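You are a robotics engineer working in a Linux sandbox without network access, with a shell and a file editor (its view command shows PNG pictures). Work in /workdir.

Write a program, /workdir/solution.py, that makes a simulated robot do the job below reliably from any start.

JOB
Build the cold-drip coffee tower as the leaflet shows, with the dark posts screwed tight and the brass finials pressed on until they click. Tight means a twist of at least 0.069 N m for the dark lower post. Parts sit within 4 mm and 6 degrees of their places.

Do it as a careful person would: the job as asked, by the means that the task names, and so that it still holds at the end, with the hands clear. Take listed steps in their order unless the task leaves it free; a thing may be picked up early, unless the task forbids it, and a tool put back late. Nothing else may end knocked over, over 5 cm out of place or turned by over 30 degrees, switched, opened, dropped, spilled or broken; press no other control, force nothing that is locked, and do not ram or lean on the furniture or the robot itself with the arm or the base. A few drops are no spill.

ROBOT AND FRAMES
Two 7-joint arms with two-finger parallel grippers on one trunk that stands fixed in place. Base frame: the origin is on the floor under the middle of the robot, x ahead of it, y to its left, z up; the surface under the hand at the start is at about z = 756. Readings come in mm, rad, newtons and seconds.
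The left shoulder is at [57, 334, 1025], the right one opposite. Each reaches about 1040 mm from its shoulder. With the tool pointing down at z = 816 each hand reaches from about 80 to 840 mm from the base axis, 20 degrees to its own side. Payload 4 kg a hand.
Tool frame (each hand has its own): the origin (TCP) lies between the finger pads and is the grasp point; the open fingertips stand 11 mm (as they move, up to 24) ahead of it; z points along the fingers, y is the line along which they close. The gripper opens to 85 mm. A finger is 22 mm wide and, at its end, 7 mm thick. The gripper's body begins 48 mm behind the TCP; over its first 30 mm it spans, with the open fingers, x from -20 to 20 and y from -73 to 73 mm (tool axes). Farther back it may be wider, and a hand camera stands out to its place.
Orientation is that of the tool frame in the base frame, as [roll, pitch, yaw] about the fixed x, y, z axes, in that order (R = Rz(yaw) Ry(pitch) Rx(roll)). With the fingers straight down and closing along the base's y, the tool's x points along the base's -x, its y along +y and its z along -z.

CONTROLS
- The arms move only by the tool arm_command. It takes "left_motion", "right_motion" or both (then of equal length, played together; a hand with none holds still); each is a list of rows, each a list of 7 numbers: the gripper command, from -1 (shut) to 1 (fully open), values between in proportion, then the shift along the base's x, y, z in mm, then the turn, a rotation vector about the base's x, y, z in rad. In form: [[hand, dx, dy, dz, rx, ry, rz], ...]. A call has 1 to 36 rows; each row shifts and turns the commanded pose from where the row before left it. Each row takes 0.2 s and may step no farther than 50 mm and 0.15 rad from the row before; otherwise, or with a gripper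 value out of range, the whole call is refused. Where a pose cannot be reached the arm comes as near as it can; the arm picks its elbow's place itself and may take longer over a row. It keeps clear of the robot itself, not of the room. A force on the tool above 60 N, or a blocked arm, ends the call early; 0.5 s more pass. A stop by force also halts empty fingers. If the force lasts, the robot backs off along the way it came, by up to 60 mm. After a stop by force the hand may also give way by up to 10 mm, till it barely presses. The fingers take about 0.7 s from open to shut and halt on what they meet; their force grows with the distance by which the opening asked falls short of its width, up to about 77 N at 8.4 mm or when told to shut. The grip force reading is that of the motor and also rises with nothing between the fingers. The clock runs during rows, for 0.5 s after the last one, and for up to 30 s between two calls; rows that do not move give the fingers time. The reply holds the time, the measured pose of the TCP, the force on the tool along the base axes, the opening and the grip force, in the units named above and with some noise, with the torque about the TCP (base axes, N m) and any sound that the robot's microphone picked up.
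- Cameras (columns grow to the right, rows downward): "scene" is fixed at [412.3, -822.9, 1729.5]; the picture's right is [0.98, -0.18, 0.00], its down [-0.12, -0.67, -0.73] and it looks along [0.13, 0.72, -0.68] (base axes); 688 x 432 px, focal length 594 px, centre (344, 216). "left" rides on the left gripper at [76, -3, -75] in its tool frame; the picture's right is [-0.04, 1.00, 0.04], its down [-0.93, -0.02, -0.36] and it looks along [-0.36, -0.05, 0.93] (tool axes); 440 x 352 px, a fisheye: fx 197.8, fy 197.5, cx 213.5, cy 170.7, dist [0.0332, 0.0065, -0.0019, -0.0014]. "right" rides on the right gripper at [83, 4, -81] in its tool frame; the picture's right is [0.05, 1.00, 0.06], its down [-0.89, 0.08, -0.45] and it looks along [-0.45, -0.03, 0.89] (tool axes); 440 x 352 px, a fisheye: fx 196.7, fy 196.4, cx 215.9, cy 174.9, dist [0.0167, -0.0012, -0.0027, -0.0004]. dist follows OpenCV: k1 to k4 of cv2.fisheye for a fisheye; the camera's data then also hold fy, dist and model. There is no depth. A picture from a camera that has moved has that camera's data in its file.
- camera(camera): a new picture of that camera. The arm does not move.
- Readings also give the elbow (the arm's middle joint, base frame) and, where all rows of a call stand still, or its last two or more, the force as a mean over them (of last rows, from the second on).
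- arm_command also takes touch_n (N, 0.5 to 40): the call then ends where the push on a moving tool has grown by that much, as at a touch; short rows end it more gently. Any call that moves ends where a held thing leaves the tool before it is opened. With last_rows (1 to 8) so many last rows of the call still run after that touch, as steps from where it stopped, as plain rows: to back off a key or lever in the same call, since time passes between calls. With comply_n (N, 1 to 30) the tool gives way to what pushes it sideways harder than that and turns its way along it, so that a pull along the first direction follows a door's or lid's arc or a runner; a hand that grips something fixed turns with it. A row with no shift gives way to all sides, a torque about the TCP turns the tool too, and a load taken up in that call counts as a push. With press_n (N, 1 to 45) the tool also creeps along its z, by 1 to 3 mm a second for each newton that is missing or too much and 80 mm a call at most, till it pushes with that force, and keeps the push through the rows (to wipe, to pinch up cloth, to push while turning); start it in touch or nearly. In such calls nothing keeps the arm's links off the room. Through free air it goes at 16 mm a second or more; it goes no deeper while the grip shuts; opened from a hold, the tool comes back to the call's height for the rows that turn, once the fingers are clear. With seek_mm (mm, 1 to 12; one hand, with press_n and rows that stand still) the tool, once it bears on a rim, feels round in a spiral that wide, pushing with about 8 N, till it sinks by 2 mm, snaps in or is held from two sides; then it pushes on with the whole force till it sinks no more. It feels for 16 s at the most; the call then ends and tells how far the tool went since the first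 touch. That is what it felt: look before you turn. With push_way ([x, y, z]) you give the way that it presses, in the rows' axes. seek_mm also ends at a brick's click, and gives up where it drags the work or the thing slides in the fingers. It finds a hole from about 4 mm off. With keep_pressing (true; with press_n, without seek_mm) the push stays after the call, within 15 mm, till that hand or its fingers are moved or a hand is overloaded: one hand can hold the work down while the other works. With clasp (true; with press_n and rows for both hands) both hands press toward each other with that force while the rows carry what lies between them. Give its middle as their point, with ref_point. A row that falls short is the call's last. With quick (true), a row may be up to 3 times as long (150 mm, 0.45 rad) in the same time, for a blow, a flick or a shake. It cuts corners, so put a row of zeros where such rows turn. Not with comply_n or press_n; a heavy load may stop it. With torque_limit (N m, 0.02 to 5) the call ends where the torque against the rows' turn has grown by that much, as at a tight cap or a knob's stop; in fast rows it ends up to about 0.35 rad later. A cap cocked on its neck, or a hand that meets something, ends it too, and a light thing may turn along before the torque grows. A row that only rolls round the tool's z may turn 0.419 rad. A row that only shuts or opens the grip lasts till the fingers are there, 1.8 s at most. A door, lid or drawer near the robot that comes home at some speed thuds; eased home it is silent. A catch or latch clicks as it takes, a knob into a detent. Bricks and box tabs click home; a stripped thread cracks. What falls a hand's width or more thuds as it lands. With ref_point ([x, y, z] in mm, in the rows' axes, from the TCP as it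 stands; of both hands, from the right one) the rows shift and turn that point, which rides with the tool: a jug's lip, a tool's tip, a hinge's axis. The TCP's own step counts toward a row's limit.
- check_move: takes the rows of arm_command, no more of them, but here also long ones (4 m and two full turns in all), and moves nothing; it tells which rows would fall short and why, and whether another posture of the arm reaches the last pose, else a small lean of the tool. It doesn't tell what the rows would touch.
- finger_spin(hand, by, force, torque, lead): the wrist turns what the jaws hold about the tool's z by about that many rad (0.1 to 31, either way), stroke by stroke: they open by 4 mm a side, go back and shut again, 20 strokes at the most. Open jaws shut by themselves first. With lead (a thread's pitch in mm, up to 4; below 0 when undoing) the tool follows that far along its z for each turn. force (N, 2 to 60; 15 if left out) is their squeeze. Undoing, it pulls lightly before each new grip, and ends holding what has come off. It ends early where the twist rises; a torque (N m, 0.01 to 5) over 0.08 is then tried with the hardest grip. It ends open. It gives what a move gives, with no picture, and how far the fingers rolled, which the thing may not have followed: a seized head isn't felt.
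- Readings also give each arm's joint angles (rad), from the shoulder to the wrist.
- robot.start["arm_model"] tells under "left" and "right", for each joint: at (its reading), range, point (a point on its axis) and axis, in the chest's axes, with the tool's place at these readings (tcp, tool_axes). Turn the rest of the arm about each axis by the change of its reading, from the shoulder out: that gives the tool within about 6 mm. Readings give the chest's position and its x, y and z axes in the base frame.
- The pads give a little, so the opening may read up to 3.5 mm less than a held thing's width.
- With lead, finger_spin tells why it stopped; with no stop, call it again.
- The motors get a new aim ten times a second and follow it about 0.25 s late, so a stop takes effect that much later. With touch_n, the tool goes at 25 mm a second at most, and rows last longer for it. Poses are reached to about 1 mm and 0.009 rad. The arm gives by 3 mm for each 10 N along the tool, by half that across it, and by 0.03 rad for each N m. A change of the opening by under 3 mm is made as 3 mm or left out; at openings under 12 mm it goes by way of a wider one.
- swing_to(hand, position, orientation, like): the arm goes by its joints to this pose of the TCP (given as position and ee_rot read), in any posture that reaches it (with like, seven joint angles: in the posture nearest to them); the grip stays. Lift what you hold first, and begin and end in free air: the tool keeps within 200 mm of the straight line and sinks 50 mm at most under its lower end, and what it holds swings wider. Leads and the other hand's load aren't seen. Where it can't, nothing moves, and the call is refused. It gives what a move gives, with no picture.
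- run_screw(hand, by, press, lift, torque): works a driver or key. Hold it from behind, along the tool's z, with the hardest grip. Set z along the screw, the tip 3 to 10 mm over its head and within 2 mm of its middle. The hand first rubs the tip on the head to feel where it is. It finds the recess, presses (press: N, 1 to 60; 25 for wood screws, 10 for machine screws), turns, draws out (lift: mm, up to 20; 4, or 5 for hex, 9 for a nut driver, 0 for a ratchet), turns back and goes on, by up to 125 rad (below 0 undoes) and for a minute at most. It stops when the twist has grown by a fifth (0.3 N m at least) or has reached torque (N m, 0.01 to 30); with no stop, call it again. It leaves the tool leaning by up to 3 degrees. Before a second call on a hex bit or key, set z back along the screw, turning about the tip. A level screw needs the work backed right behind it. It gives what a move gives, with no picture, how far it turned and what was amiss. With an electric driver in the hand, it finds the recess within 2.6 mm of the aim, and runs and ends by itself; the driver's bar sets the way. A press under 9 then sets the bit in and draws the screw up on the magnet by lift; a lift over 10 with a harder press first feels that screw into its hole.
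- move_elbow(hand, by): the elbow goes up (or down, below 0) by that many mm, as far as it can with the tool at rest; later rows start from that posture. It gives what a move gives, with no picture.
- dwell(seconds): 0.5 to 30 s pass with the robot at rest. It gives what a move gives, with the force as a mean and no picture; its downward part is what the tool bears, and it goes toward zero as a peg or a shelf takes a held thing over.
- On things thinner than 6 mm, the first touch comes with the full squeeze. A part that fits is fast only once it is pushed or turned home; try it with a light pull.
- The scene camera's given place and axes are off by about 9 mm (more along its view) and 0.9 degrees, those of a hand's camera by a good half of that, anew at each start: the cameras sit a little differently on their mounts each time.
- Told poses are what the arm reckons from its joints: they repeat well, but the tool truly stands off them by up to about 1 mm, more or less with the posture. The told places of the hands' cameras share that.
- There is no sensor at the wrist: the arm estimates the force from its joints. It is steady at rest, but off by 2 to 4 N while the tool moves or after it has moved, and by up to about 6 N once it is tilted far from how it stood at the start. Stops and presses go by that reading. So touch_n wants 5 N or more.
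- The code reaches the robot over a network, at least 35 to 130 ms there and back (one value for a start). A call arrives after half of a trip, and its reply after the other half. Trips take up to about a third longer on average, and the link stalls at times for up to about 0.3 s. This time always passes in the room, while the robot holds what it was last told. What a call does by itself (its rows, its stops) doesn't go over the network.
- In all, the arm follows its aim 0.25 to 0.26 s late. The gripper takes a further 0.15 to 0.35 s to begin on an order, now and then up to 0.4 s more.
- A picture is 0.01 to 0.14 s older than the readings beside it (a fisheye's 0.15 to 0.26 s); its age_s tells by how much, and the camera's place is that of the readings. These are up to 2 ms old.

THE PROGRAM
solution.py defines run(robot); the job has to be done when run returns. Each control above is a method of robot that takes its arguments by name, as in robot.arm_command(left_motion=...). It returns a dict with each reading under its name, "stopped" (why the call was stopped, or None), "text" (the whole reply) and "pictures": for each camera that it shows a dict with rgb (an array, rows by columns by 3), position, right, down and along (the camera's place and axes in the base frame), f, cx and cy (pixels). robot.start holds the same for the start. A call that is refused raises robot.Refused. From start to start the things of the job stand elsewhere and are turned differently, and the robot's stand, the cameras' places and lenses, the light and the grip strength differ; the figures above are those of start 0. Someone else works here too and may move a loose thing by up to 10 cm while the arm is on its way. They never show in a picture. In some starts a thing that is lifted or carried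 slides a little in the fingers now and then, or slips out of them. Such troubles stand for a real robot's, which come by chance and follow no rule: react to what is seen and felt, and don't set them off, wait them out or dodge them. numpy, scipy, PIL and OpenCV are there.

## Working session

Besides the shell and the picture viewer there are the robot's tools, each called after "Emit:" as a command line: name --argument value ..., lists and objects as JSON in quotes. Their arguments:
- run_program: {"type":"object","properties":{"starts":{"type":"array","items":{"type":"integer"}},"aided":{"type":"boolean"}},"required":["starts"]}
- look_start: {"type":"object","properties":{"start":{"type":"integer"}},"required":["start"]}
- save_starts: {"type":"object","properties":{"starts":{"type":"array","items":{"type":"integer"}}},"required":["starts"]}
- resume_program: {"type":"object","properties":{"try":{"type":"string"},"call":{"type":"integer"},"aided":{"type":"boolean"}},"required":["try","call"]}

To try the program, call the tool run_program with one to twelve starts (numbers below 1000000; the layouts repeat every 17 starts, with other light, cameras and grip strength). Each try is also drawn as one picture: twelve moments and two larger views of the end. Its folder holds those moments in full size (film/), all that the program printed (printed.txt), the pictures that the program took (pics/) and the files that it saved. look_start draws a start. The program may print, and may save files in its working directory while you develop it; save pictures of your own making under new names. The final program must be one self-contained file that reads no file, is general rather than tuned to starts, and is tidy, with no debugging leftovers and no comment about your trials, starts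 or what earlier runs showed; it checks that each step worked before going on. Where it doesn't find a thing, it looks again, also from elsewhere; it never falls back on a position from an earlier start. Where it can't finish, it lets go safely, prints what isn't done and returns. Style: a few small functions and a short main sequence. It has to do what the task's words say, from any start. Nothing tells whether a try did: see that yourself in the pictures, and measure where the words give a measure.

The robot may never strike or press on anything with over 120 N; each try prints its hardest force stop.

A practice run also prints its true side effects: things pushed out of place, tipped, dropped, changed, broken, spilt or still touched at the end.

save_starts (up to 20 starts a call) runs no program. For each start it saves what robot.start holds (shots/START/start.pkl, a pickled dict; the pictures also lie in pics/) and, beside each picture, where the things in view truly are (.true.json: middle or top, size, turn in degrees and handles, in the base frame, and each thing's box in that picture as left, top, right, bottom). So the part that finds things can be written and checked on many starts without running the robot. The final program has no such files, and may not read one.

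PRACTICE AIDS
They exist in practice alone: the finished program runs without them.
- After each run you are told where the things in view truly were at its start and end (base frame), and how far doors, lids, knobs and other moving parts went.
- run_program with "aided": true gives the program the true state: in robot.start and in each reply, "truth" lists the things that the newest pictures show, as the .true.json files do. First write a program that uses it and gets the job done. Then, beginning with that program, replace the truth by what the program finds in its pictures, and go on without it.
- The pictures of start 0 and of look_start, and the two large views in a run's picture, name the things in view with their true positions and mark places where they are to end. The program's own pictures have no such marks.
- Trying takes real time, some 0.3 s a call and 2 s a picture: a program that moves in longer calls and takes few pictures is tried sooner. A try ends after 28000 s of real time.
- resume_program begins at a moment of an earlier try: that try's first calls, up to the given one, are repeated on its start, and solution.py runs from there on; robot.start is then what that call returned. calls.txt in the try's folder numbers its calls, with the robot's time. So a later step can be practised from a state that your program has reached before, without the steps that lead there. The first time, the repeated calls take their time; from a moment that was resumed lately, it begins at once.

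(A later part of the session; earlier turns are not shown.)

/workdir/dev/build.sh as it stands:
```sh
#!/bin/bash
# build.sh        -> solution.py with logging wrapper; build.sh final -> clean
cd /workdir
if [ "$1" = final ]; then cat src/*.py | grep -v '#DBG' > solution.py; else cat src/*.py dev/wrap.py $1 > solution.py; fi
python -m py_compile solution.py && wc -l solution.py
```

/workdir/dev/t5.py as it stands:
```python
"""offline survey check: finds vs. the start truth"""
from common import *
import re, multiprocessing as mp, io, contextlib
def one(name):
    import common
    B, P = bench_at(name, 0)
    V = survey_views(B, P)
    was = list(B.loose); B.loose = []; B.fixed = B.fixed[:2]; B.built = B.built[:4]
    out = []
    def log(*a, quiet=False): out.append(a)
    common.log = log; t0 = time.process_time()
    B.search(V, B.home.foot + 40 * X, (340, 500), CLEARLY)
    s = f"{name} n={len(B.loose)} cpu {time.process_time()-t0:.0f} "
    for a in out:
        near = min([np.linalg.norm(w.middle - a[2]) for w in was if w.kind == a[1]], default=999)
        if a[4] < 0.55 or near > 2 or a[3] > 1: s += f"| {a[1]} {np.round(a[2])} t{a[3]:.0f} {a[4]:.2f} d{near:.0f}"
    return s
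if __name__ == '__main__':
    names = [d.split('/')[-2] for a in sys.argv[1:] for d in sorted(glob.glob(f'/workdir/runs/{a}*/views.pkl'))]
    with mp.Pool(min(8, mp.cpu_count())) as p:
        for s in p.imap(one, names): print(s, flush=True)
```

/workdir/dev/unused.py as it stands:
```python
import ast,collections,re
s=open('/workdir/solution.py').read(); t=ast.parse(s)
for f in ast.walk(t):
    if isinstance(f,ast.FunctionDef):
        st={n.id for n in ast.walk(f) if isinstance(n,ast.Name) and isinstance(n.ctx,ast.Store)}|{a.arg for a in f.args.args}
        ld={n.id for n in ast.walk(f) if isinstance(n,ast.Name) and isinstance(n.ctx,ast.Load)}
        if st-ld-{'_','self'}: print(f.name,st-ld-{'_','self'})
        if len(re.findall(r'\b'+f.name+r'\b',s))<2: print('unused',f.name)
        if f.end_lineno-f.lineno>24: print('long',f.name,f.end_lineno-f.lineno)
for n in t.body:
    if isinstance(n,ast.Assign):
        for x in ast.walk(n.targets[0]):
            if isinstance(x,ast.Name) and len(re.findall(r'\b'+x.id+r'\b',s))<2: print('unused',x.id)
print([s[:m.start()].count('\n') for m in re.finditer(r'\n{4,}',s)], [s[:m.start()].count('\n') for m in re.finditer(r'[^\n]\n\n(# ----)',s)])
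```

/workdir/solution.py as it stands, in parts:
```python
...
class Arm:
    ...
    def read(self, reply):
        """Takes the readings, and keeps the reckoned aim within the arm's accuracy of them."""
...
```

```bash
cd /workdir; cat src/d_arm.py src/e_bench.py
```

```text
# ---------------------------------------------------------------- the arms

SHOULDER, UPPER_ARM, FOREARM, HAND = np.array([60, 330, 1025]), 420.8, 314.4, 309
COMFORT = np.array([(-1.3, -0.4, -1, 0.35, -2, 0.25, -2.6), (1.25, 1.6, 1, 2.4, 2, 1.95, 2.6)])  # the joints' ranges
DOWN = np.diag([-1.0, 1, -1])


class Setback(Exception):
    """A step did not go as planned."""


def attitude(yaw, tilt):
    """The tool pointing down, turned about the vertical and tilted about the line along which it closes."""
    return turn(np.multiply.outer(yaw, UP)) @ DOWN @ turn(np.multiply.outer(tilt, Y))


def gap_between(pose, other):
    return np.linalg.norm(pose[0] - other[0]) + 100 * np.linalg.norm(pose[1] - other[1])


class Arm:
    """One arm. A pose is a pair: the TCP's position and the tool's rotation matrix; a path is a pair of arrays."""

    def __init__(self, robot, side):
        self.robot, self.side = robot, side
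        self.mirror = np.array([1, 1 if side == "left" else -1, 1])
        scene = robot.start["pictures"]["scene"]
        rests = np.array([(340, 540, 1180), (215, 640, 1180)]) * self.mirror
        out_of_view = np.argmin(unit(rests + 100 * UP - scene["position"]) @ scene["along"])
        self.rest = rests[out_of_view], attitude(np.pi, 0)
        self.grip = self.opening = 85  # the width that is asked for now, and the one at which the fingers let go
        self.camera_error, self.aim = np.zeros(6), None
        self.clicks = 0  # those heard so far, less the pops of fits that came apart
        self.load = self.image = None  # the part that is held, in the tool frame: as it lies and as it appears
        self.read(robot.start)
        self.lens = (robot.start["pictures"][side]["position"] - self.position) @ self.R

    @property
    def holds(self):
        return self.width > self.grip + 3

    def read(self, reply):
        """Takes the readings, and keeps the reckoned aim within the arm's accuracy of them."""
        self.position, self.angles = (np.array(reply[f"{self.side}_{key}"]) for key in ("position", "joint angles"))
        self.R = Rotation.from_euler("xyz", reply[f"{self.side}_ee_rot"]).as_matrix()
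        self.width = reply[f"{self.side}_width"]
        heard = " ".join(re.findall("heard:(.*)", reply["text"]))
        self.clicks += len(re.findall("snap|click", heard)) - heard.count("pop")
        position, R = (self.position, self.R) if self.aim is None or reply["stopped"] else self.aim
        self.aim = (self.position + 0.8 * (position - self.position).clip(-0.5, 0.5),
                    turn(0.8 * rotvec(R @ self.R.T).clip(-0.0045, 0.0045)) @ self.R)

    def call(self, control, **arguments):
        """Uses one of the robot's controls; gives why it was stopped, if it was."""
        try:
            reply = getattr(self.robot, control)(**arguments)
        except self.robot.Refused as refusal:
            self.aim = self.position, self.R
            raise Setback(f"{control} was refused: {refusal}") from refusal
        self.read(reply)
        return reply["stopped"] or ""

    def follow(self, poses, **options):
        """Goes through poses, one in each row, up to their end or to a stop."""
        for first in range(0, len(poses), 36):
            rows = []
            for position, R in poses[first:first + 36]:
                rows.append([self.grip / 42.5 - 1, *(position - self.aim[0]), *rotvec(R @ self.aim[1].T)])
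                self.aim = position, R
            stopped = self.call("arm_command", **{f"{self.side}_motion": np.array(rows).tolist()}, **options)
            if stopped:
                break
        return stopped

    def move(self, position, step, **options):
        return self.follow(list(zip(*self.path(self.aim, (position, self.aim[1]), step))), **options)

    def reach(self, *poses):
        """Moves through free air from pose to pose, and makes sure of coming to rest at the last."""
        rows = []
        for start, end in zip((self.aim, *poses), poses):
            if gap_between(start, end) > 0.3:
                rows += [*zip(*self.path(start, end)), end]
        stopped = rows and self.follow(rows + rows[-1:])
        if stopped or gap_between((self.position, self.R), poses[-1]) > 8:
            raise Setback(stopped or "the arm fell short")

    def push(self, rows, force, **options):
        return self.follow([self.aim] * rows, press_n=force, push_way=[0, 0, -1], **options)

    def set_grip(self, width):
        self.grip = np.clip(width, 0, 85)
        self.follow([self.aim])

    def look(self):
        picture = self.robot.camera(camera=self.side)["pictures"][self.side]
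        return View(picture, (self.position, self.R), self.width, self.camera_error)

    def tour(self, origin, axes, poses):
        """Takes views from those of the poses that are in reach, and goes back to rest."""
        views = []
        for *place, yaw, tilt in poses:
            pose = origin + axes @ (place * self.mirror), attitude(*np.radians([yaw * self.mirror[1], tilt]))
            if self.slack(*self.path(self.aim, pose)).min() > 0:
                with suppress(Setback):
                    self.reach(pose)
                    views.append(self.look())
        with suppress(Setback):
            self.reach(self.rest)
        self.untwist()
        return views

    def untwist(self):
        """Goes to rest by the joints, into the posture with the elbow up."""
        position, R = self.rest
        with suppress(Setback):
            self.call("swing_to", hand=self.side, position=position.tolist(), like=self.joints(position, R).tolist(),
                      orientation=Rotation.from_matrix(R).as_euler("xyz").tolist())

    def unwind(self):
        """Rolls the wrist to the middle of its range."""
        position, R = self.aim
        self.follow([(position, R @ turn(-roll * self.mirror[1] * UP)) for roll in np.linspace(0, self.angles[6], 25)])

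    def ease(self):
        """Brings the elbow back up; an arm that has got contorted is raised and swung to rest."""
        with suppress(Setback):
            if abs(self.angles[2]) > 1.6:
                self.move(self.position + 150 * UP, 30)
                self.untwist()
            elif abs(self.angles[2]) > 0.5:
                self.call("move_elbow", hand=self.side, by=150)

    def leaning(self, point, lean, roll):
        """The tool's rotation over a point, with the wrist leaning toward the shoulder."""
        away = unit((point - SHOULDER * self.mirror) * [1, 1, 0])
        return turn(lean * np.cross(away, UP)) @ attitude(np.arctan2(-away[1], -away[0]) + roll, 0)

    def joints(self, position, R):
        """The joint angles for a pose, with the elbow straight up."""
        x, y, z = np.moveaxis((position - HAND * R[..., 2]) * self.mirror - SHOULDER, -1, 0)
        cos = (x * x + y * y + z * z - UPPER_ARM ** 2 - FOREARM ** 2) / (2 * UPPER_ARM * FOREARM)
        pan, elbow = np.arctan2(y, x), np.arccos(np.clip(cos, -1, 1))
        lean = np.arctan2(np.hypot(x, y), z) - np.arctan2(FOREARM * np.sin(elbow), UPPER_ARM + FOREARM * np.cos(elbow))
        W = (turn(np.multiply.outer(-lean - elbow, Y)) @ turn(np.multiply.outer(-pan, UP))
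             @ (R * np.outer(self.mirror, self.mirror)))
        return np.stack([-pan, lean, 0 * pan, elbow, np.arctan2(W[..., 1, 2], W[..., 0, 2]),
                         np.arccos(W[..., 2, 2].clip(-1, 1)), np.arctan2(-W[..., 2, 1], W[..., 2, 0])], -1)

    def forearm(self, positions, Rs):
        """For each pose, points along the forearm, wherever the elbow may swing to."""
        wrist = (positions - HAND * Rs[..., 2])[:, None]
        back = SHOULDER * self.mirror - wrist
        span, side = np.linalg.norm(back, axis=-1, keepdims=True), unit(np.cross(UP, back))
        cos = ((FOREARM ** 2 + span ** 2 - UPPER_ARM ** 2) / (2 * FOREARM * span)).clip(-1, 1)
        swivel, length = grid(np.linspace(-1.1, 1.1, 5), np.linspace(0, FOREARM, 7)).T[..., None]
        out = np.cos(swivel) * np.cross(unit(back), side) + np.sin(swivel) * side
        return wrist + length * (cos * unit(back) + np.sqrt(1 - cos * cos) * out)

    def slack(self, position, R):
        """By how much the tightest joint stays within its comfortable range; below zero if it does not."""
        angles = self.joints(position, R)
        return np.minimum(angles - COMFORT[0], COMFORT[1] - angles).min(-1)

    def path(self, start, end, step=30):
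        """The straight path between two poses, on which the wrist rolls the way that its range allows."""
        ends = []
        for position, R in (start, end):
            lean, angles = swing(-R[:, 2]), self.joints(position, R)
            yaw = rotvec(turn(-lean) @ R @ DOWN)[2]
            windings = np.round((self.mirror[1] * (np.pi - angles[0] - angles[6]) - yaw) / (2 * np.pi))
            ends.append(np.r_[position, lean, UP * (yaw + 2 * np.pi * windings)])
        shift, lean, yaw = np.linalg.norm((ends[1] - ends[0]).reshape(3, 3), axis=1)
        steps = np.linspace(*ends, 2 + int(max(shift / step, (lean + yaw) / 0.145)))[1:]
        return steps[:, :3], turn(steps[:, 3:6]) @ turn(steps[:, 6:]) @ DOWN


# ---------------------------------------------------------------- the bench

# How many there are of each loose part, and how far from upright it can come to rest.
KIT = {"shelf": (2, 0.5), "globe": (1, 2.1), "carafe": (1, 2.1), "chamber": (1, 2.1), "dark post": (3, 2),
       "lid": (1, np.pi), "funnel": (1, np.pi), "pale post": (3, 2), "filter": (1, 2), "finial": (3, 1.9)}
# The hollow parts of the tower into which a part reaches.
NESTS = {"funnel": ["carafe"], "chamber": ["shelf"], "filter": ["chamber", "shelf"], "globe": ["shelf"],
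         "lid": ["globe"]}
# The ratings from which a part counts as seen.
CLEARLY, FAINTLY = 0.44, 0.36
# The corners of the kit's board, from the middle of the base.
BOARD = np.array([(-137, -379, -50), (175, 379, 0)])

# Poses of the left hand (x, y, z, yaw and tilt in degrees) for a first look at the table; the right one mirrors them.
OVERVIEW = [(540, 220, 1000, 260, -30), (500, 180, 1000, 180, -15), (620, 120, 1000, 170, 35),
            (560, 140, 1000, 90, 25), (520, 80, 1000, 90, -30), (500, 100, 1000, 20, -35)]
# Likewise for a look at the parts beside the base, in the base's axes.
SIDE_VIEWS = [(-20, 270, 230, 50, -10), (0, 200, 230, 110, 0), (80, 250, 230, 180, 25), (20, 300, 240, 260, 0)]


def least_gap(centres, radii, obstacles, floor):
    """For each row of spheres, the least gap between them and the obstacles or the floor."""
    gaps = np.minimum(centres[..., 2] - floor, 100)
    for obstacle in obstacles:
        near = ((centres - obstacle.middle) ** 2).sum(-1) < (obstacle.bulk + radii + 30) ** 2
        if near.any():
            gaps[near] = np.minimum(gaps[near], obstacle.distance(centres[near]))
    return (gaps - radii).min(1)


def clearance(spheres, positions, Rs, obstacles, floor):
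    """For each pose, the room round spheres in the tool frame."""
    return least_gap(positions[:, None] + spheres[:, :3] @ Rs.transpose(0, 2, 1), spheres[:, 3], obstacles, floor)


def elbow_room(arm, positions, Rs, obstacles):
    """For each pose, the room to spare round the forearm."""
    return least_gap(arm.forearm(positions, Rs), 55, obstacles, 0)


def across(one, other):
    """The level distance between two points."""
    return np.linalg.norm((one - other)[..., :2], axis=-1)


class Bench:
    """The two arms, and what is known of the things on the table."""

    def __init__(self, robot):
        self.arms = [Arm(robot, side) for side in ("left", "right")]  # the one that worked last comes first
        self.home = None  # the base as it stood at first; the board goes by it
        self.table = None
        self.fixed = []  # the board first, then the leaflet and the pegs
        self.built, self.loose = [], []
        self.risers = []  # where the board is not flat
        self.grasps = []  # those tried for the present step
        self.inserted = False  # whether the present step's part is in the tower

    @property
    def parts(self):
        return self.built + self.loose

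    @property
    def summit(self):
        """The point on the tower's axis that is level with its top."""
        return np.r_[self.built[0].foot[:2], max(part.highest for part in self.built)]

    @property
    def levels(self):
        """The heights on which a part may rest: table, board, the risers under the shelves, and the tower's floors."""
        floors = [part.highest for part in self.built if part.kind in ("base", "shelf")]
        return [self.table, self.home.foot[2], self.home.at(11.3 * UP)[2], *floors]

    def levels_near(self, part):
        return [level for level in self.levels if abs(level - part.lowest) < 14] or [part.lowest]

    @property
    def unlatched(self):
        """How many of the finials on the tower have not clicked, or have popped again."""
        return sum(part.kind == "finial" for part in self.built) - sum(arm.clicks for arm in self.arms)

    def surroundings(self, place, *ignored):
        """The floor and the obstacles for a hand at a place; the board is an obstacle for what lies beside it."""
        if place.lowest < self.home.foot[2] - 2:
            return place.lowest, self.fixed + self.besides(*ignored)
        return self.home.foot[2], self.fixed[1:] + self.besides(*ignored)

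    def besides(self, *parts):
        return [other for other in self.parts if other not in parts]

    def missing(self, kind):
        return KIT[kind][0] - sum(part.kind == kind for part in self.parts)

    def on_tower(self, part):
        return across(part.middle, self.summit) < self.home.radius

    def outward(self, part):
        return unit((part.middle - self.summit) * [1, 1, 0])

    def supposing(self, part, instead):
        """The bench as it would be with a loose part in another pose."""
        other = copy.copy(self)
        other.loose = [instead if loose is part else loose for loose in self.loose]
        return other

    # Moving about

    def nearer_arm(self, point):
        return min(self.arms, key=lambda arm: across(SHOULDER * arm.mirror, point))

    def body(self, arm):
        hand = hand_spheres(max(arm.width, arm.grip), arm.lens)
        return np.vstack([hand, np.pad(arm.load.surface(), ((0, 0), (0, 1)))]) if arm.load else hand

    def hover(self, spheres, position, R, *ignored):
        """The lowest pose straight above a given one that is clear of the tower and of any part on the board."""
        positions = position + np.outer(np.arange(0, 400, 5), UP)
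        gaps = clearance(spheres, positions, R[None], self.fixed + self.besides(*ignored), self.home.at(143 * UP)[2])
        return positions[np.argmax(np.minimum.accumulate(gaps[::-1])[::-1] > 18)], R

    def route(self, arm, position, R):
        """Poses that lead up, across and down to a pose, round what is in the way."""
        spheres, obstacles = self.body(arm), self.fixed + self.parts
        start, end = self.hover(spheres, *arm.aim), self.hover(spheres, position, R)
        straight, least = [start, *zip(*arm.path(start, end))], min(arm.slack(*start), arm.slack(*end), 0) - 0.1
        detours = sorted(grid(range(-320, 1, 80), [0], range(0, 251, 50)), key=np.linalg.norm)
        bends = [0.5], [0.2], [0.8], [0.25, 0.75], [0, 1], [0, 0.6], [0.4, 1]
        for detour, shares in itertools.product(detours, bends):
            vias = [straight[round(share * (len(straight) - 1))] for share in shares if detour.any()]
            poses = [start, *[(place + detour, turned) for place, turned in vias], end]
            path = [np.concatenate(legs) for legs in zip(*map(arm.path, poses, poses[1:]))]
            if (arm.slack(*path).min() > least and elbow_room(arm, *path, obstacles).min() > 0
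                    and clearance(spheres, *path, obstacles, 0).min() > 14):
                return [*poses, (position, R)]
        raise Setback("there is no free way for the arm")

    def travel(self, arm, position, R):
        """Takes a hand to a pose, with the other arm out of the way."""
        if arm is not self.arms[0]:
            self.travel(self.arms[0], *self.arms[0].rest)
            self.arms[0].untwist()
            self.arms.reverse()
        arm.reach(*self.route(arm, position, R))

    def rise(self, arm):
        """Takes a hand straight up from among the things, slowly at first."""
        top = self.hover(self.body(arm), *arm.aim)
        near = arm.aim[0] + min(top[0][2] - arm.aim[0][2], 25) * UP, arm.aim[1]
        stopped = arm.follow([*zip(*arm.path(arm.aim, near, 5)), *zip(*arm.path(near, top))])
        if stopped and arm.load:
            raise Setback(stopped)
        if not arm.load:
            arm.ease()

    # Looking

    def look(self, arm):
        view = arm.look()
        view.classify(self.home.at(grid(*np.linspace(*BOARD, 30)[1:-1, :2].T, [0])))
        return view

    def look_round(self, point, arm):
        """Three views of a point, between which a hand above it rolls; the given arm takes them if it can."""
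        for arm, lean in itertools.product([arm, *self.arms], (0, 0.15, 0.3, 0.45, 0.6)):
            Rs = arm.leaning(point, lean, np.linspace(-2, 2, 9))
            start = point - Rs[0, :, 2] * max(self.home.at(170 * UP)[2] - point[2], 45) / np.cos(lean)
            position = np.max([self.hover(self.body(arm), start, R)[0] for R in Rs], 0)
            if arm.slack(position, Rs).min() > 0.05 and elbow_room(arm, position, Rs, self.built).min() > 5:
                Rs, views = min(Rs[::4], Rs[::-4], key=lambda Rs: len(arm.path(arm.aim, (arm.aim[0], Rs[0]))[0])), []
                for R in Rs:
                    self.travel(arm, position, R)
                    views.append(self.look(arm))
                return views
        raise Setback("no hand can look there")

    def survey(self):
        """Calibrates the cameras and finds the base, the table, the leaflet, the loose parts and the posts' pegs."""
        views = {arm: [] for arm in self.arms}
        for arm in self.arms:
            arm.move((arm.position + arm.rest[0]) / 2 * [1, 1, 0] + 1150 * UP, 30)
            arm.untwist()
        origin, R = np.zeros(3), np.eye(3)
        for poses in (OVERVIEW, SIDE_VIEWS):
            pairs = []
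            for arm in self.arms:
                views[arm] += arm.tour(origin, R, poses)
                arm.camera_error, matched = calibrate(views[arm])
                pairs += matched
            every_view = sum(views.values(), [])
            self.home = find_base(every_view)
            origin, R = self.home.foot, self.home.R
        points = triangulate(pairs)
        u, v, z = ((points - origin) @ R).T
        self.table = origin[2] + np.median(z[(np.hypot(u, v) < 500) & (abs(z + 12) < 7)])
        self.fixed = [Box(origin, R, *BOARD * self.home.scale),
                      leaflet_box(points[(np.hypot(u, v) < 600) & (u > 150) & (abs(z - 185) < 165)])]
        self.built, self.loose = [self.home, *studs(self.home)], []
        self.search(every_view, origin + 40 * X, (340, 500), CLEARLY)
        self.hunt(origin)
        self.risers = [part.foot for part in self.loose if part.kind == "shelf"]
        self.fixed += [replace(part, kind="peg") for part in self.loose if "post" in part.kind and part.upright]

    def fit_tower(self, views, shift, angle):
        """Fits the tower from a guess at its move; rates that by its edges and by the brass tips of its corners."""
        guess = [part.moved(shift, turn(angle * UP), self.built[0].foot) for part in self.built]
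        tower, support = fit(guess, views, self.loose, SLIDING, 5)
        tips = np.array([[part.top for part in tower if across(part.foot, stud.foot) < 10][-1] for stud in tower[1:4]])
        return tower, 0.75 * support + 0.25 * likeness(views, tips - 2 * UP)[:, BRASS].mean()

    def follow_tower(self, arm):
        """Looks where the tower stands now, as it slides and turns easily; gives the views."""
        views, foot = self.look_round(self.summit, arm), self.built[0].foot
        finds = [self.fit_tower(views, 0, 0)]
        if rating(finds[0]) < 0.56:
            space = Space(views, foot - [220, 220, 10], foot + [220, 220, 40])
            bases = itertools.islice(space.guesses("base", self.home.scale, foot[2:], UP[None], self.loose), 2)
            moves = [*itertools.product(grid([-9, 0, 9], [-9, 0, 9], [0]), [-0.12, 0, 0.12]),
                     *itertools.product([0, *(base.foot - foot for base in bases)], np.arange(-1.05, 1, 0.15))]
            finds += [self.fit_tower(views, *move) for move in moves]
        built, score = max(finds, key=rating)
        log("tower", built[0].foot - self.built[0].foot, np.degrees(rotvec(built[0].R @ self.built[0].R.T))[2], score, truth_error(built[0]))  #DBG
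        if score < 0.33:
            raise Setback("the tower does not look as it should")
        self.built = built
        return views

    def revisit(self, point, arm, least=CLEARLY):
        """Looks from near at the loose parts round a point, and there for those that are missing."""
        low, high = BOARD * self.home.scale * 0.85
        above_board = self.home.foot + self.home.R @ np.clip((point - self.home.foot) @ self.home.R, low, high)
        views = self.look_round(np.r_[above_board[:2], point[2]], arm)
        for part in [part for part in self.loose if across(part.middle, point) < 130]:
            seen, score = self.settle(part, views)
            log("  revisit", part.kind, seen.middle - part.middle, score, truth_error(seen), quiet=score > 0.45 and across(seen.middle, part.middle) < 2)  #DBG
            self.loose.remove(part)
            if score > 0.3:
                self.loose.append(seen)
        self.search(views, point, (170, 170), least)

    def hunt(self, point):
        """Goes over the table, from a point outward, as long as any part is missing; a second round asks less."""
        places = self.home.at(grid([-60, 150], [-300, -140, 150, 330], [0]))
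        for least, place in itertools.product((CLEARLY, FAINTLY), places[np.argsort(across(places, point))]):
            if any(map(self.missing, KIT)):
                with suppress(Setback):
                    self.revisit(place, self.nearer_arm(place), least)

    def search(self, views, centre, half, least):
        """Searches a rectangle of the table for the parts that are missing: first standing, then in any pose."""
        if not any(map(self.missing, KIT)):
            return
        space = Space(views, [*centre[:2] - half, self.table - 2], [*centre[:2] + half, self.summit[2] + 125])
        for kind in filter(self.missing, KIT):
            self.take_best(space, kind, UP[None], 0.5)
        for kind in filter(self.missing, KIT):
            z = np.arange(1, np.cos(KIT[kind][1]), -1 / 120)
            axes = heading(2.4 * np.arange(len(z))) * np.sqrt(1 - z * z)[:, None] + np.outer(z, UP)
            self.take_best(space, kind, axes, least)
            self.take_best(space, kind, UP[None], least)

    def take_best(self, space, kind, axes, least):
        """Accepts the best finds of a kind that are possible."""
        count, freedom = (8, SLIDING) if len(axes) == 1 else (16, FREE)
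        guesses = space.guesses(kind, self.home.scale, self.levels, axes, self.fixed[1:] + self.parts)
        finds = [refine(guess.resting(guess.R, level), space.views, self.parts, freedom)
                 for guess in itertools.islice(guesses, count * (self.missing(kind) + 1))
                 for level in (self.levels_near(guess) if freedom is SLIDING else [guess.lowest])]
        for part, score in sorted(finds, key=rating, reverse=True):
            if self.missing(kind) and score > least - 0.1 and self.possible(part):
                part, score = self.settle(part, space.views)
                in_doubt = "post" in kind and self.missing("dark post") and self.missing("pale post")
                if score > least and (not in_doubt or kind_of_post(part, space.views, self.parts) == kind):
                    log("  found", part.kind, part.middle, np.degrees(np.arccos(min(1, part.axis[2]))), score, truth_error(part), quiet=score > 0.5 and part.upright and len(self.built) == 4)  #DBG
                    self.loose.append(part)

    def possible(self, part, *ignored):
        """Whether a part can rest so: it neither floats, nor lies within a solid part, nor is another seen twice."""
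        others = self.besides(*ignored)
        solids = [other for other in others if other in self.loose or other.kind not in NESTS.get(part.kind, ())]
        outer = min(other.distance(part.surface()).min() for other in others)
        inner = min(other.distance(0.7 * part.surface() + 0.3 * part.middle).min() for other in solids)
        apart = min(np.linalg.norm(other.middle - part.middle) / min(other.radius, part.radius) for other in solids)
        raised = part.kind == "shelf" or any(across(part.middle, riser) < 70 for riser in self.risers)
        borne = outer < 5 or self.table - 4 < part.lowest < self.home.foot[2] + (16 if raised else 6)
        return inner > 0 and apart > 0.5 and borne and part.axis[2] > np.cos(KIT[part.kind][1]) - 0.1

    def settle(self, part, views):
        """The best of the ways in which a part seen there may rest, with its rating; leaning counts against it."""
        round_about = heading(np.arctan2(*part.axis[1::-1]) + np.arange(8) * np.pi / 4)
        leaning = [part.axis, -part.axis, *unit(UP + 0.37 * round_about)]
        ways = ([UP], SLIDING, 0), (round_about, SLIDING, 0.02), (leaning, FREE, 0.04 + 1.5 / part.bulk)
        finds = [(part, 0)]
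        for axes, freedom, penalty in ways:
            for axis, level in itertools.product(axes, self.levels_near(part)):
                if not part.upright or axis[2] > 0.5 or part.kind == "finial":
                    seen, score = refine(part.resting(turn(swing(axis)), level), views, self.besides(part), freedom)
                    finds.append((seen, (score - penalty) * self.possible(seen, part)))
            if part.upright and max(map(rating, finds)) > 0.57:
                break
        return max(finds, key=rating)


def rating(candidate):
    return candidate[1]


def least_turn(R):
    """The smallest turn about the vertical that does to the tower's three corners what R does."""
    return turn(((rotvec(R)[2] + np.pi / 3) % (2 * np.pi / 3) - np.pi / 3) * UP)


def find_base(views):
    """The base, with the kit's size and with its x axis pointing away from the robot."""
    for view in views:
        view.classify(grid(np.arange(450, 720, 15), np.arange(-300, 350, 15), [765]))
    space = Space(views, (250, -450, 740), (850, 450, 820))
    guesses = itertools.islice(space.guesses("base", 1.02, [755, 770], UP[None], []), 6)
    base, score = max((refine(guess, views, [], SIZING) for guess in guesses), key=rating, default=(None, 0))
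    if score < 0.45:
        raise Setback("the base was not found")
    return replace(base, R=least_turn(base.R))
```

```bash
cd /workdir; cat src/f_work.py src/g_steps.py; tail -n 4 src/a_parts.py | cat -A | cut -c1-60; head -n 3 src/b_view.py | cat -A | cut -c1-60
```

```text
# ---------------------------------------------------------------- choosing a grasp

# Where the pads go on a part: the height up to which they bear on it, and the width between them.
GRIPS = {"dark post": (106, 16.4), "pale post": (108, 16.4), "funnel": (24.8, 50.5), "carafe": (77.2, 43.7),
         "chamber": (80, 54.7), "globe": (89.2, 49.7), "lid": (27.5, 16.4), "filter": (91.3, 12.9),
         "finial": (14.3, 19.4), "shelf": (9.2, 58.5)}
ROLLS = np.radians(np.arange(0, 360, 10))


@dataclass
class Grasp:
    """A way to take a part to a goal; `pick` and `put` are the tool's poses at both."""
    arm: Arm
    width: float
    part: Part
    pick: tuple
    goal: Part
    put: tuple
    cost: float


def opening_for(width):
    return min(width + 13, 85)


@functools.cache
def holds(kind, scale, from_top):
    """Ways to hold a part: their cost, the width, and the tool's pose in the part's frame for each roll round it."""
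    found, part, (top, width) = [], Part(kind, np.zeros(3), np.eye(3), scale), np.multiply(GRIPS[kind], scale)
    if kind == "shelf":  # one finger goes into its hole
        ways = grid(range(-12, 25, 12), [9, 12.5, 15.5, 18], [11], [-47.6, 47.6])
    elif from_top:
        ways = grid(range(-30, 46, 15), [7, 9, 10.5, 11.5, 12.5, 13.5, 15.5, 19, 25], [11], [0])
    else:
        ways = grid(range(-90, 91, 15), [8, 12.5, 22], [5, 7.7, 14], [0])
    for tilt, overlap, inset, aside in ways * [np.pi / 180, scale, scale, scale]:
        Rs = attitude(ROLLS, tilt)
        height = top - overlap + 1 / np.linalg.norm([np.sin(tilt) / 11, np.cos(tilt) / inset], 4)
        positions = height * UP + aside * Rs[:, :, 1] - (fingertip(width) - inset) * Rs[:, :, 2]
        shut, wide = (clearance(hand_spheres(opening, np.array([80, 0, -78])), positions[:1], Rs[:1], [part], -200)[0]
                      for opening in (width, opening_for(width)))
        shallow = 0.55 * max(14 - overlap, 0) + (25 - overlap) / 200 + (14 - inset) / 7 * (not from_top)
        cost = shallow + 0.8 * abs(tilt - 0.05)
        if kind == "shelf":
            from_holes = 1 - np.cos(3 * np.arctan2(aside * Rs[:, 1, 1], aside * Rs[:, 0, 1]))
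            found.append((cost + 0.1 * from_holes, width, positions, Rs))
        elif shut > -1 and wide > 1.2:
            found.append((cost + 3 * np.exp((5 - 6 * wide) / 3.5), width, positions, Rs))
    return found


def hand_cost(arm, floor, others, width, positions, Rs, lift=0):
    """How cramped the hand is in each pose, and the arm there and `lift` above; infinite where they can't be."""
    cost, slack = np.full(len(Rs), np.inf), np.minimum(arm.slack(positions, Rs), arm.slack(positions + lift * UP, Rs))
    shut = hand_spheres(width, arm.lens)
    spheres = np.vstack([hand_spheres(opening_for(width), arm.lens), shut[shut[:, 3] < 4]])
    room = 3 * clearance(spheres, positions, Rs, [], floor) + 1
    able = (slack > 0.03) & (room > 4)
    if able.any():
        poses = positions[able], Rs[able]
        room = np.min([room[able], clearance(spheres, *poses, others, 0), elbow_room(arm, *poses, others) / 2], 0)
        cost[able] = np.where(room > 1.5, 3 * np.exp(-room / 3.5), np.inf) + 1.5 * np.exp(-slack[able] / 0.12)
    return cost


def grasp_options(bench, arm, hold, parts, goals):
    """The best pairs of poses in which an arm can, with one hold, pick one of the parts up and put it at a goal."""
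    cost, width, positions, Rs = hold
    poses, costs = {}, {}
    for place in parts + goals:
        poses[place] = place.foot + positions @ place.R.T, place.R @ Rs
        surroundings = bench.surroundings(place, *([place] if place in parts else parts))
        top = max(bench.home.at(143 * UP)[2], bench.summit[2] * (across(place.foot, bench.summit) < 100))
        costs[place] = hand_cost(arm, *surroundings, width, *poses[place], top + 23 - place.lowest)
    for part, goal in itertools.product(parts, goals):
        tried = sum(1.5 * (poses[part][1][:, :, 1] @ grasp.pick[1][:, 1]) ** 6
                    for grasp in bench.grasps if across(grasp.part.middle, part.middle) < 15)
        total = (costs[part] + cost + tried)[:, None] + costs[goal]
        if part.kind == "shelf":
            total[np.cos(3 * (ROLLS[:, None] - ROLLS)) < 0.99] = np.inf
        best = (total < np.inf) & ((total == total.min(0)) | (total == total.min(1, keepdims=True)))
        for i, j in zip(*np.nonzero(best)):
            yield Grasp(arm, width, part, (poses[part][0][i], poses[part][1][i]),
                        goal, (poses[goal][0][j], poses[goal][1][j]), total[i, j])


def approach_cost(bench, grasp, place, position, R):
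    """How much more cramped the hand is on its way down to a pose than it is there."""
    load = np.pad((place.surface() - position) @ R, ((0, 0), (0, 1)))
    top = bench.hover(np.vstack([hand_spheres(85, grasp.arm.lens), load]), position, R, grasp.part)
    way = grasp.arm.path(top, (position, R), step=7)
    costs = hand_cost(grasp.arm, *bench.surroundings(place, grasp.part), grasp.width, *way)
    return costs.max() - costs[-1] if costs.max() < np.inf else np.inf


def plan_grasp(bench, parts, goals, from_top=True):
    """The best way for one hand to take one of the parts to one of the goals; None if there is none."""
    from_top = from_top and all(part.upright for part in parts)
    ways = holds(parts[0].kind, bench.home.scale, from_top)
    options = [grasp for arm in bench.arms for hold in ways for grasp in grasp_options(bench, arm, hold, parts, goals)]
    best = None
    for grasp in sorted(options, key=lambda option: option.cost)[:800]:
        if best and best.cost < grasp.cost + 0.15:
            break
        grasp.cost += approach_cost(bench, grasp, grasp.part, *grasp.pick)
        grasp.cost += approach_cost(bench, grasp, grasp.goal, *grasp.put)
        if grasp.cost < (best.cost if best else np.inf):
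            best = grasp
    return plan_grasp(bench, parts, goals, False) if from_top and not best else best


# ---------------------------------------------------------------- picking and placing

def approach(bench, arm, position, R, width):
    arm.grip = arm.opening = opening_for(width)
    bench.travel(arm, position, R)


def take_hold(arm, position, width, tolerance=3):
    """Comes down on a part from just above it and grips it."""
    if arm.move(position, 4, touch_n=8) and arm.position[2] > position[2] + 2:
        raise Setback("the fingers met something")
    arm.set_grip(width - 7)
    if not -3 < arm.width - width < tolerance:
        raise Setback("the fingers did not close on it")


def release(bench, arm):
    arm.load = None
    arm.set_grip(arm.opening)
    if arm.holds:
        arm.set_grip(opening_for(arm.width))
    bench.rise(arm)


def pick(bench, grasp):
    """Makes sure from near that the part is still there, grips it and lifts it."""
    arm, part, (position, R) = grasp.arm, grasp.part, grasp.pick
    bench.grasps.append(grasp)
    approach(bench, arm, position + max(part.highest + 30 - position[2], 25) * UP, R, grasp.width)
    (seen,), support = fit([part], [bench.look(arm)], bench.besides(part), NUDGED, 4)
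    log("seen", seen.foot - part.foot, support, truth_error(seen))  #DBG
    if support < 0.23 or part.shift_to(seen) > 4:
        raise Setback("it is not where it was")
    position = position + seen.middle - part.middle
    take_hold(arm, position, grasp.width, 3 if bench.on_tower(grasp.goal) else 8)
    bench.loose.remove(part)
    centred = seen.moved(arm.R[:, 1] * ((arm.position - position) @ arm.R[:, 1]))
    arm.load = centred.moved(-arm.position @ arm.R, arm.R.T)
    (image,), _ = fit([centred], [bench.look(arm)], bench.parts, HELD)
    arm.image = image.moved(-arm.position @ arm.R, arm.R.T)
    log("load", image.middle - centred.middle, [0, 0, 0], _, truth_error(centred))  #DBG
    bench.rise(arm)


def slide(bench, arm, view):
    """How far the load has slid down between the fingers since they gripped it; notes how a shelf has turned."""
    drops = np.arange(-2, 20)
    guesses = [arm.image.moved(arm.position - drop * UP, arm.R) for drop in drops]
    supports = [rating(fit([guess], [view], bench.parts, HELD, 1)) for guess in guesses]
    drop = drops[np.argmax(supports - (0.02 + drops / 600) * (drops > 2))]
    log("load" if drop < 3 else "SLID", [0, 0, int(drop)], [0, 0, 0], max(supports), truth_error(arm.load.moved(arm.position, arm.R)))  #DBG
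    if arm.load.kind == "shelf":
        image = arm.image.moved(arm.position - drop * UP, arm.R)
        finds = [fit([image.spun(angle)], [view], bench.parts, SLIPPING) for angle in np.linspace(-0.28, 0.28, 9)]
        (seen,), _ = max(finds, key=rating)
        angle = rotvec(image.R.T @ seen.R)[2]
        log("TURNED" if abs(angle) > 0.015 else "turned", np.degrees(angle), _)  #DBG
        if abs(angle) > 0.015:
            arm.load, arm.image = arm.load.spun(angle), arm.image.spun(angle)
    return drop if drop > 2 and max(supports) > 0.3 else 0


def aligned(arm, goal, R, height):
    """The tool's pose, turned as little as may be from R, that has the load at some height over its goal."""
    R = goal.R @ turn(-swing(R @ arm.load.axis @ goal.R)) @ goal.R.T @ R
    if goal.kind == "shelf":
        R = least_turn(goal.R @ (R @ arm.load.R).T) @ R
    return goal.foot - R @ arm.load.foot + height * UP, R


def lower(arm, goal, R, entry, slid, seeks=3):
    """Lowers the load until it bears, feeling for the way in if it bears too soon; tells whether it is home."""
    home, R = aligned(arm, goal, R, 0)
    arm.reach((home + (entry + slid + 5) * UP, R))
    arm.move(home - 8 * UP, 1.5, touch_n=7)
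    log("gap", arm.position - home)  #DBG
    seated, clicks = home[2] + max(3.5, slid + 2.5), arm.clicks
    for rows, force, options in [(15, 10, {})] + [(3, force, {"seek_mm": 4}) for force in (10, 10, 22)[:seeks]]:
        if arm.holds and arm.position[2] > seated and arm.clicks == clicks:
            arm.push(rows, force, **options)
            log("sought", arm.position - home)  #DBG
    if not arm.holds:
        raise Setback("it slipped out of the fingers")
    return arm.clicks > clicks or arm.position[2] <= max(seated, home[2] + min(0.55 * entry, 8))


def insert(bench, grasp, entry):
    """Lines the load up with its place in the tower and lets go once it is home."""
    arm, R, base = grasp.arm, grasp.put[1], bench.built[0]
    bench.travel(arm, *aligned(arm, grasp.goal, R, entry + 20))
    for seeks in (0, 1, 3) if grasp.goal.kind == "shelf" else (3, 3):  # feeling round with a shelf can drag the tower
        view, load = bench.look(arm), arm.load.moved(arm.position, arm.R)
        (seen, *_), support = fit(bench.built, [view], bench.loose + [load], NUDGED, trust=0.5)
        goal = grasp.goal.moved(seen.foot - base.foot, seen.R @ base.R.T, base.foot)
        log("seat", goal.foot - grasp.goal.foot, np.degrees(rotvec(goal.R @ grasp.goal.R.T))[2], support, truth_error(seen))  #DBG
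        if support < 0.22:
            raise Setback("the tower is not where it was")
        if lower(arm, grasp.goal if goal.kind == "shelf" else goal, R, entry, slide(bench, arm, view), seeks):
            bench.built.append(grasp.goal)
            bench.inserted = True
            return release(bench, arm)
        arm.move(np.r_[arm.position[:2], aligned(arm, goal, R, entry + 20)[0][2]], 3)
    raise Setback("it does not go into its place")


def set_down(bench, arm, place, R):
    bench.travel(arm, *aligned(arm, place, R, 32))
    lower(arm, place, R, 12, slide(bench, arm, bench.look(arm)))
    bench.loose.append(place)
    release(bench, arm)


# ---------------------------------------------------------------- fastening

def spin(arm):
    """Spins what is between the fingers; tells whether it began to resist."""
    stopped = arm.call("finger_spin", hand=arm.side, by=31, force=20, torque=0.035, lead=1.5)
    arm.grip = arm.opening
    arm.unwind()
    return "torque" in stopped


def twist(arm, torque):
    """Turns the hand slowly, bearing down so that the base stays; tells whether the torque was met at once."""
    position, R = arm.aim
    poses = [(position, turn(-angle * UP) @ R) for angle in np.radians(np.arange(-5, 20).clip(0))]
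    stopped = arm.follow(poses, press_n=15, torque_limit=torque)
    log("twist", np.degrees(rotvec(R @ arm.R.T)[2]), stopped)  #DBG
    return bool(re.search("torque|twist", stopped)) and rotvec(R @ arm.R.T)[2] < 0.06


def screw_tight(bench, post):
    """Spins a post down its stud, and tightens it until it has twice stood firm."""
    position, Rs, width = post.at(109 * UP), attitude(ROLLS, 0), 2 * post.radius
    arm = max(bench.arms, key=lambda arm: min(arm.slack(position + 75 * UP, Rs).max(), 0.15))
    approach(bench, arm, position + 30 * UP, Rs[abs(arm.joints(position, Rs)[:, 6]).argmin()], width)
    take_hold(arm, position, width)
    if not any(spin(arm) for _ in range(4)):
        reject(bench, post, "it does not take the thread")
    arm.set_grip(0)
    if 2 not in itertools.accumulate(int(twist(arm, torque)) for torque in (0.14, 0.14, 0.14, 0.12, 0.1, 0.1)):
        raise Setback("it does not get tight")
    release(bench, arm)


def press(bench, finial):
    """Presses on a finial's ball with the fingertips, ever harder until it clicks."""
    for lean, arm, roll in itertools.product(np.arange(0, 0.5, 0.06), bench.arms, (-np.pi / 2, np.pi / 2)):
        R = arm.leaning(finial.foot, lean, roll)
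        position = finial.at(15 * UP) - (fingertip(0) + 8) * R[:, 2]
        if arm.slack(position + 20 * UP, R) > 0:
            break
    arm.grip, arm.opening, unlatched = 0, opening_for(2 * finial.radius), bench.unlatched
    bench.travel(arm, position + 8 * UP, R)
    arm.move(position - 6 * UP, 1.5, touch_n=7)
    for force in (14, 24, 34, 45):
        if bench.unlatched == unlatched:
            arm.push(10, force)
    gone = arm.position[2] < position[2] - 9
    release(bench, arm)
    if gone:
        reject(bench, finial, "a finial has come off")


def press_home(bench, finial):
    """Presses a finial home, and then the earlier ones if one of them has popped."""
    for part in bench.built[::-1]:
        if part.kind == finial.kind and bench.unlatched > 0:
            press(bench, part)
    if bench.unlatched > 0:
        raise Setback("a finial did not click")


# ---------------------------------------------------------------- the job

@dataclass
class Step:
    kind: str
    seat: str  # the kind of part that it goes on
    height: float  # of its foot over the base's
    entry: float  # how far above that it meets its seat's rim
    proud: float = 0  # how far above that it rests until it is fastened
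    fasten: callable = None


STEPS = [
    *[Step("dark post", "stud", 21, 13, 4, screw_tight)] * 3,
    Step("carafe", "base", 20.5, 6),
    Step("funnel", "carafe", 87, 11),
    Step("shelf", "dark post", 127, 37),
    Step("chamber", "shelf", 119, 18),
    Step("filter", "chamber", 123, 77),
    *[Step("pale post", "dark post", 136, 28)] * 3,
    Step("shelf", "pale post", 245, 19),
    *[Step("finial", "pale post", 255.3, 8, 1.2, press_home)] * 3,
    Step("globe", "shelf", 238.5, 17),
    Step("lid", "globe", 320.5, 8),
]


def remaining_steps(bench):
    steps = list(STEPS)
    for part in bench.built:
        if part.kind in KIT:
            steps.remove(next(step for step in steps if step.kind == part.kind))
    return steps


def open_places(bench, step):
    """Where a step's part can go next."""
    base, seats = bench.built[0], np.array([part.foot for part in bench.built if part.kind == step.seat])
    seats = seats[seats[:, 2] > seats[-1, 2] - 10]
    taken = [part.foot for part in bench.built if part.kind == step.kind and KIT[step.kind][0] == 3]
    return [Part(step.kind, np.r_[seat[:2], base.at((step.height + step.proud) * UP)[2]], base.R, base.scale)
            for seat in (seats if KIT[step.kind][0] == 3 else [seats.mean(0)])
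            if all(across(seat, foot) > 20 for foot in taken)]


def free_places(bench, part):
    """Roomy places on the board, near the robot, where a part can stand for a while."""
    spots = bench.home.at(grid(*np.linspace(*BOARD + np.outer([1, -1], [part.radius + 15] * 3), 18)[:, :2].T, [0]))
    room = np.min([other.distance(spots + 10 * UP) for other in bench.fixed[1:] + bench.parts]
                  + [across(spots, riser) - 45 for riser in bench.risers], 0)
    merit = np.minimum(room - part.radius, 70) - across(spots, 400 * X) / 12
    best = [k for k in np.argsort(-merit)[:12:3] if room[k] > part.radius + 25]
    return [Part(part.kind, spot, np.eye(3), part.scale) for spot in spots[best]]


def better_lies(bench, part, places, goals):
    """Ways to lay a part that lies flat in one of the places, from which a hand can take it to one of the goals."""
    lies = [part.moved(place.foot - part.middle).resting(turn(angle * UP) @ part.R, place.foot[2])
            for place in places for angle in range(6) if abs(part.axis[2]) < 0.2]
    return [lie for lie in lies if plan_grasp(bench, [lie], [goal for goal in goals if goal.kind == part.kind])]


def moving_grasp(bench, part, goals):
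    """A grasp that takes a part to a free place: standing if that can be, or else lying better."""
    places = free_places(bench, part)
    grasp = plan_grasp(bench, [part], places)
    if grasp or part.kind != "finial":
        return grasp or plan_grasp(bench, [part], better_lies(bench, part, places[:1], goals + places))
    # A finial is stubby enough to be gripped any way round, as if it stood.
    standing = part.resting(np.eye(3), part.lowest).moved(1.5 * bench.outward(part))
    grasp = plan_grasp(bench.supposing(part, standing), [standing], places)
    if grasp:
        bench.loose[bench.loose.index(part)] = standing
    return grasp


def next_grasp(bench, step, near=None):
    """The grasp that takes a step's part to its place or, failing that, sets something aside to that end.

    What has fallen on the tower is taken first, and then what does not stand upright.
    """
    parts = list(filter(bench.on_tower, bench.loose))[:1] or [part for part in bench.loose if part.kind == step.kind]
    if not parts:
        raise Setback("it was not found")
    parts = [part for part in parts if not part.upright][:1] or parts
    if near is not None:
        parts = [min(parts, key=lambda part: across(part.middle, near))]
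    goals = open_places(bench, step)
    grasp = parts[0].kind == step.kind and plan_grasp(bench, parts, goals)
    for part in sorted(bench.loose, key=lambda part: across(part.middle, parts[0].middle)):
        if not grasp and part.distance(parts[0].surface()).min() < 15 + part.height / 2:
            grasp = moving_grasp(bench, part, goals)
    if not grasp:
        raise Setback("no hand can get at it")
    return grasp


def reject(bench, part, why):
    """Counts a part of the tower as loose again."""
    bench.inserted = part is not bench.built[-1]
    bench.built.remove(part)
    bench.loose.append(part)
    raise Setback(why)


def verify(bench):
    """Looks whether the newest part of the tower sits in its place, and notes how it is centred."""
    views = bench.follow_tower(bench.arms[0])
    part = bench.built[-1]
    (seen,), support = fit([part], views, bench.besides(part), SEATED, 4)
    log("placed", seen.middle - part.middle, np.degrees(swing(seen.axis))[:2], np.linalg.norm(seen.top - part.top), support, truth_error(part))  #DBG
    if support < 0.28 or np.linalg.norm(seen.top - part.top) > 6:
        reject(bench, part, "it does not sit in its place")
    bench.built[-1] = part.moved(0.6 * (seen.middle - part.middle) * [1, 1, 0])


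def fetch(bench, step):
    """Looks at a step's part from near, picks it up and puts it into the tower."""
    grasp = next_grasp(bench, step)
    if step.kind == "shelf" and grasp.arm is not bench.arms[0]:
        bench.follow_tower(grasp.arm)
    bench.revisit(grasp.part.middle, grasp.arm)
    bench.hunt(grasp.part.middle)
    grasp = next_grasp(bench, step, grasp.part.middle)
    log("==", grasp.part.kind, grasp.arm.side, grasp.cost, "tilt", np.degrees(np.arccos(min(1, -grasp.put[1][2, 2]))), grasp.part.foot, grasp.goal.foot)  #DBG
    pick(bench, grasp)
    if not bench.on_tower(grasp.goal):
        set_down(bench, grasp.arm, grasp.goal, grasp.put[1])
        raise Setback("no hand can bring it to its place")
    insert(bench, grasp, (step.entry - step.proud) * bench.home.scale)


def add_part(bench, step):
    """Does one step, from where an earlier try at it has got to."""
    if not bench.inserted:
        fetch(bench, step)
    verify(bench)
    if step.fasten:
        part = bench.built[-1]
        step.fasten(bench, part)
        bench.built[-1] = replace(part, foot=np.r_[part.foot[:2], bench.built[0].at(step.height * UP)[2]])
        bench.follow_tower(bench.arms[0])


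def shut_off(bench):
    """The parts that the tower would put out of reach before their turn."""
    future, found = copy.copy(bench), {}
    for index, step in enumerate(STEPS):
        future.loose = [part for part in bench.loose if part.kind in [later.kind for later in STEPS[index:]]]
        for part in future.loose:
            if part.kind == step.kind and part not in found:
                nearer = copy.copy(future)
                nearer.built = [built.moved(10 * bench.outward(part)) for built in future.built]
                grasp = plan_grasp(nearer, [part], open_places(nearer, step))
                found[part] = not grasp or grasp.cost > 6
        future.built = future.built + open_places(future, step)[:1]
    return list(filter(found.get, found))


def set_aside(bench, part):
    """Takes a part to a free place, if a hand can."""
    bench.revisit(part.middle, bench.nearer_arm(part.middle))
    bench.hunt(part.middle)
    parts = [other for other in bench.loose if other.kind == part.kind and across(other.middle, part.middle) < 20]
    grasp = parts and plan_grasp(bench, parts, free_places(bench, part))
    if grasp:
        log("==", "ASIDE" + grasp.part.kind, grasp.arm.side, grasp.cost, "tilt", np.degrees(np.arccos(min(1, -grasp.put[1][2, 2]))), grasp.part.foot, grasp.goal.foot)  #DBG
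        pick(bench, grasp)
        set_down(bench, grasp.arm, grasp.goal, grasp.put[1])


def let_go(bench):
    """Puts back what the working hand still holds, and takes that hand out from among the things."""
    arm = bench.arms[0]
    if arm.load and arm.holds:
        bench.rise(arm)
        return set_down(bench, arm, bench.grasps[-1].part, bench.grasps[-1].pick[1])
    if arm.load:
        lost, goal = arm.load.moved(arm.position, arm.R), bench.grasps[-1].goal
        bench.loose.append(goal if across(lost.foot, goal.foot) < 10 else lost)
    release(bench, arm)


def persist(bench, action, subject):
    """Does something; after a setback, looks at things anew and tries again."""
    for attempt in range(8):
        try:
            if attempt:
                spot = np.r_[bench.arms[0].position[:2], bench.home.foot[2]]
                let_go(bench)
                bench.follow_tower(bench.arms[0])
                bench.revisit(spot, bench.arms[0])
                for place in [part.middle for part in bench.loose if part.kind == subject.kind and attempt > 1]:
                    bench.revisit(place, bench.nearer_arm(place))
                bench.hunt(spot)
            return action(bench, subject)
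        except Setback as setback:
            log("SETBACK", setback)  #DBG
            trouble = setback
    raise trouble


def withdraw(bench):
    """Lets go of anything that is still held, at the worst right below the hand, and takes the hands to rest."""
    arm = bench.arms[0]
    with suppress(Setback):
        let_go(bench)
    with suppress(Setback):
        if arm.load:
            arm.move(np.r_[arm.position[:2], bench.table], 3, touch_n=7)
            release(bench, arm)
        bench.travel(arm, *arm.rest)


def run(robot):
    bench, steps = Bench(robot), list(STEPS)
    try:
        bench.survey()
        for part in shut_off(bench):
            persist(bench, set_aside, part)
        while steps:
            bench.grasps, bench.inserted = [], False
            persist(bench, add_part, steps[0])
            steps = remaining_steps(bench)
        if bench.unlatched > 0:
            print("Not done: a finial has popped loose again.")
    except Setback as setback:
        print(f"Not done: {', '.join(step.kind for step in steps)}. Stopped at the first of these: {setback}.")
    if bench.built:
        withdraw(bench)
            + [(62, y, -161, 23) for y in (-28, 0, 28)]$
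            + [(lens[0] + 7, lens[1], lens[2] - 17, 26)])$
    return np.vstack([finger, finger * [1, -1, 1, 1], rest])
$
$
$
# ----------------------------------------------------------
```

```bash
cd /workdir; python - <<'E'
s=open('src/a_parts.py').read().rstrip('\n')+'\n'
open('src/a_parts.py','w').write(s)
E
dev/build.sh final; python dev/unused.py; awk 'length>120' solution.py; grep -n 'log(\|truth\|open(' solution.py; cp -r src old/src_029; cd dev; OMP_NUM_THREADS=1 timeout 560 python t5.py 028 2>&1 | tail -n 30 | cut -c1-250
```

```text
1598 solution.py
long edges 30
unused run
long survey 25
[] []
292:        tone = np.log(self.smooth) @ OPPONENT
515:            on, inner, outer = (np.log(sample(view.smooth, view.project(r)).mean(-1) + 1) for r in ring)
028_start70 n=17 cpu 63 
028_start71 n=17 cpu 64 | pale post [ 451. -125.  821.] t0 0.53 d0
028_start72 n=17 cpu 63 
028_start73 n=17 cpu 61 | funnel [ 672. -216.  767.] t22 0.63 d0
028_start74 n=17 cpu 54 
028_start75 n=17 cpu 58 | pale post [ 571. -146.  821.] t0 0.54 d0
028_start76 n=17 cpu 68 | finial [ 798. -426.  771.] t90 0.55 d0| chamber [ 817. -201.  800.] t52 0.51 d0
028_start77 n=17 cpu 82 | pale post [ 621. -183.  832.] t0 0.51 d0| chamber [839. -62. 801.] t40 0.50 d0| pale post [ 605. -133.  832.] t0 0.47 d0
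028_start78 n=17 cpu 70 | pale post [ 507. -299.  838.] t0 0.52 d0| finial [ 427. -465.  775.] t0 0.47 d0
028_start79 n=17 cpu 56 | finial [ 305. -512.  771.] t0 0.54 d0
028_start80 n=17 cpu 91 | dark post [ 536. -145.  850.] t0 0.54 d0| dark post [538. -80. 850.] t0 0.52 d0| pale post [ 598. -198.  841.] t0 0.52 d0| pale post [578. -72. 841.] t0 0.51 d0| chamber [771.  68. 817.] t0 0.50 d0| pale post [ 617. -123.  8
028_start81 n=17 cpu 54 
```

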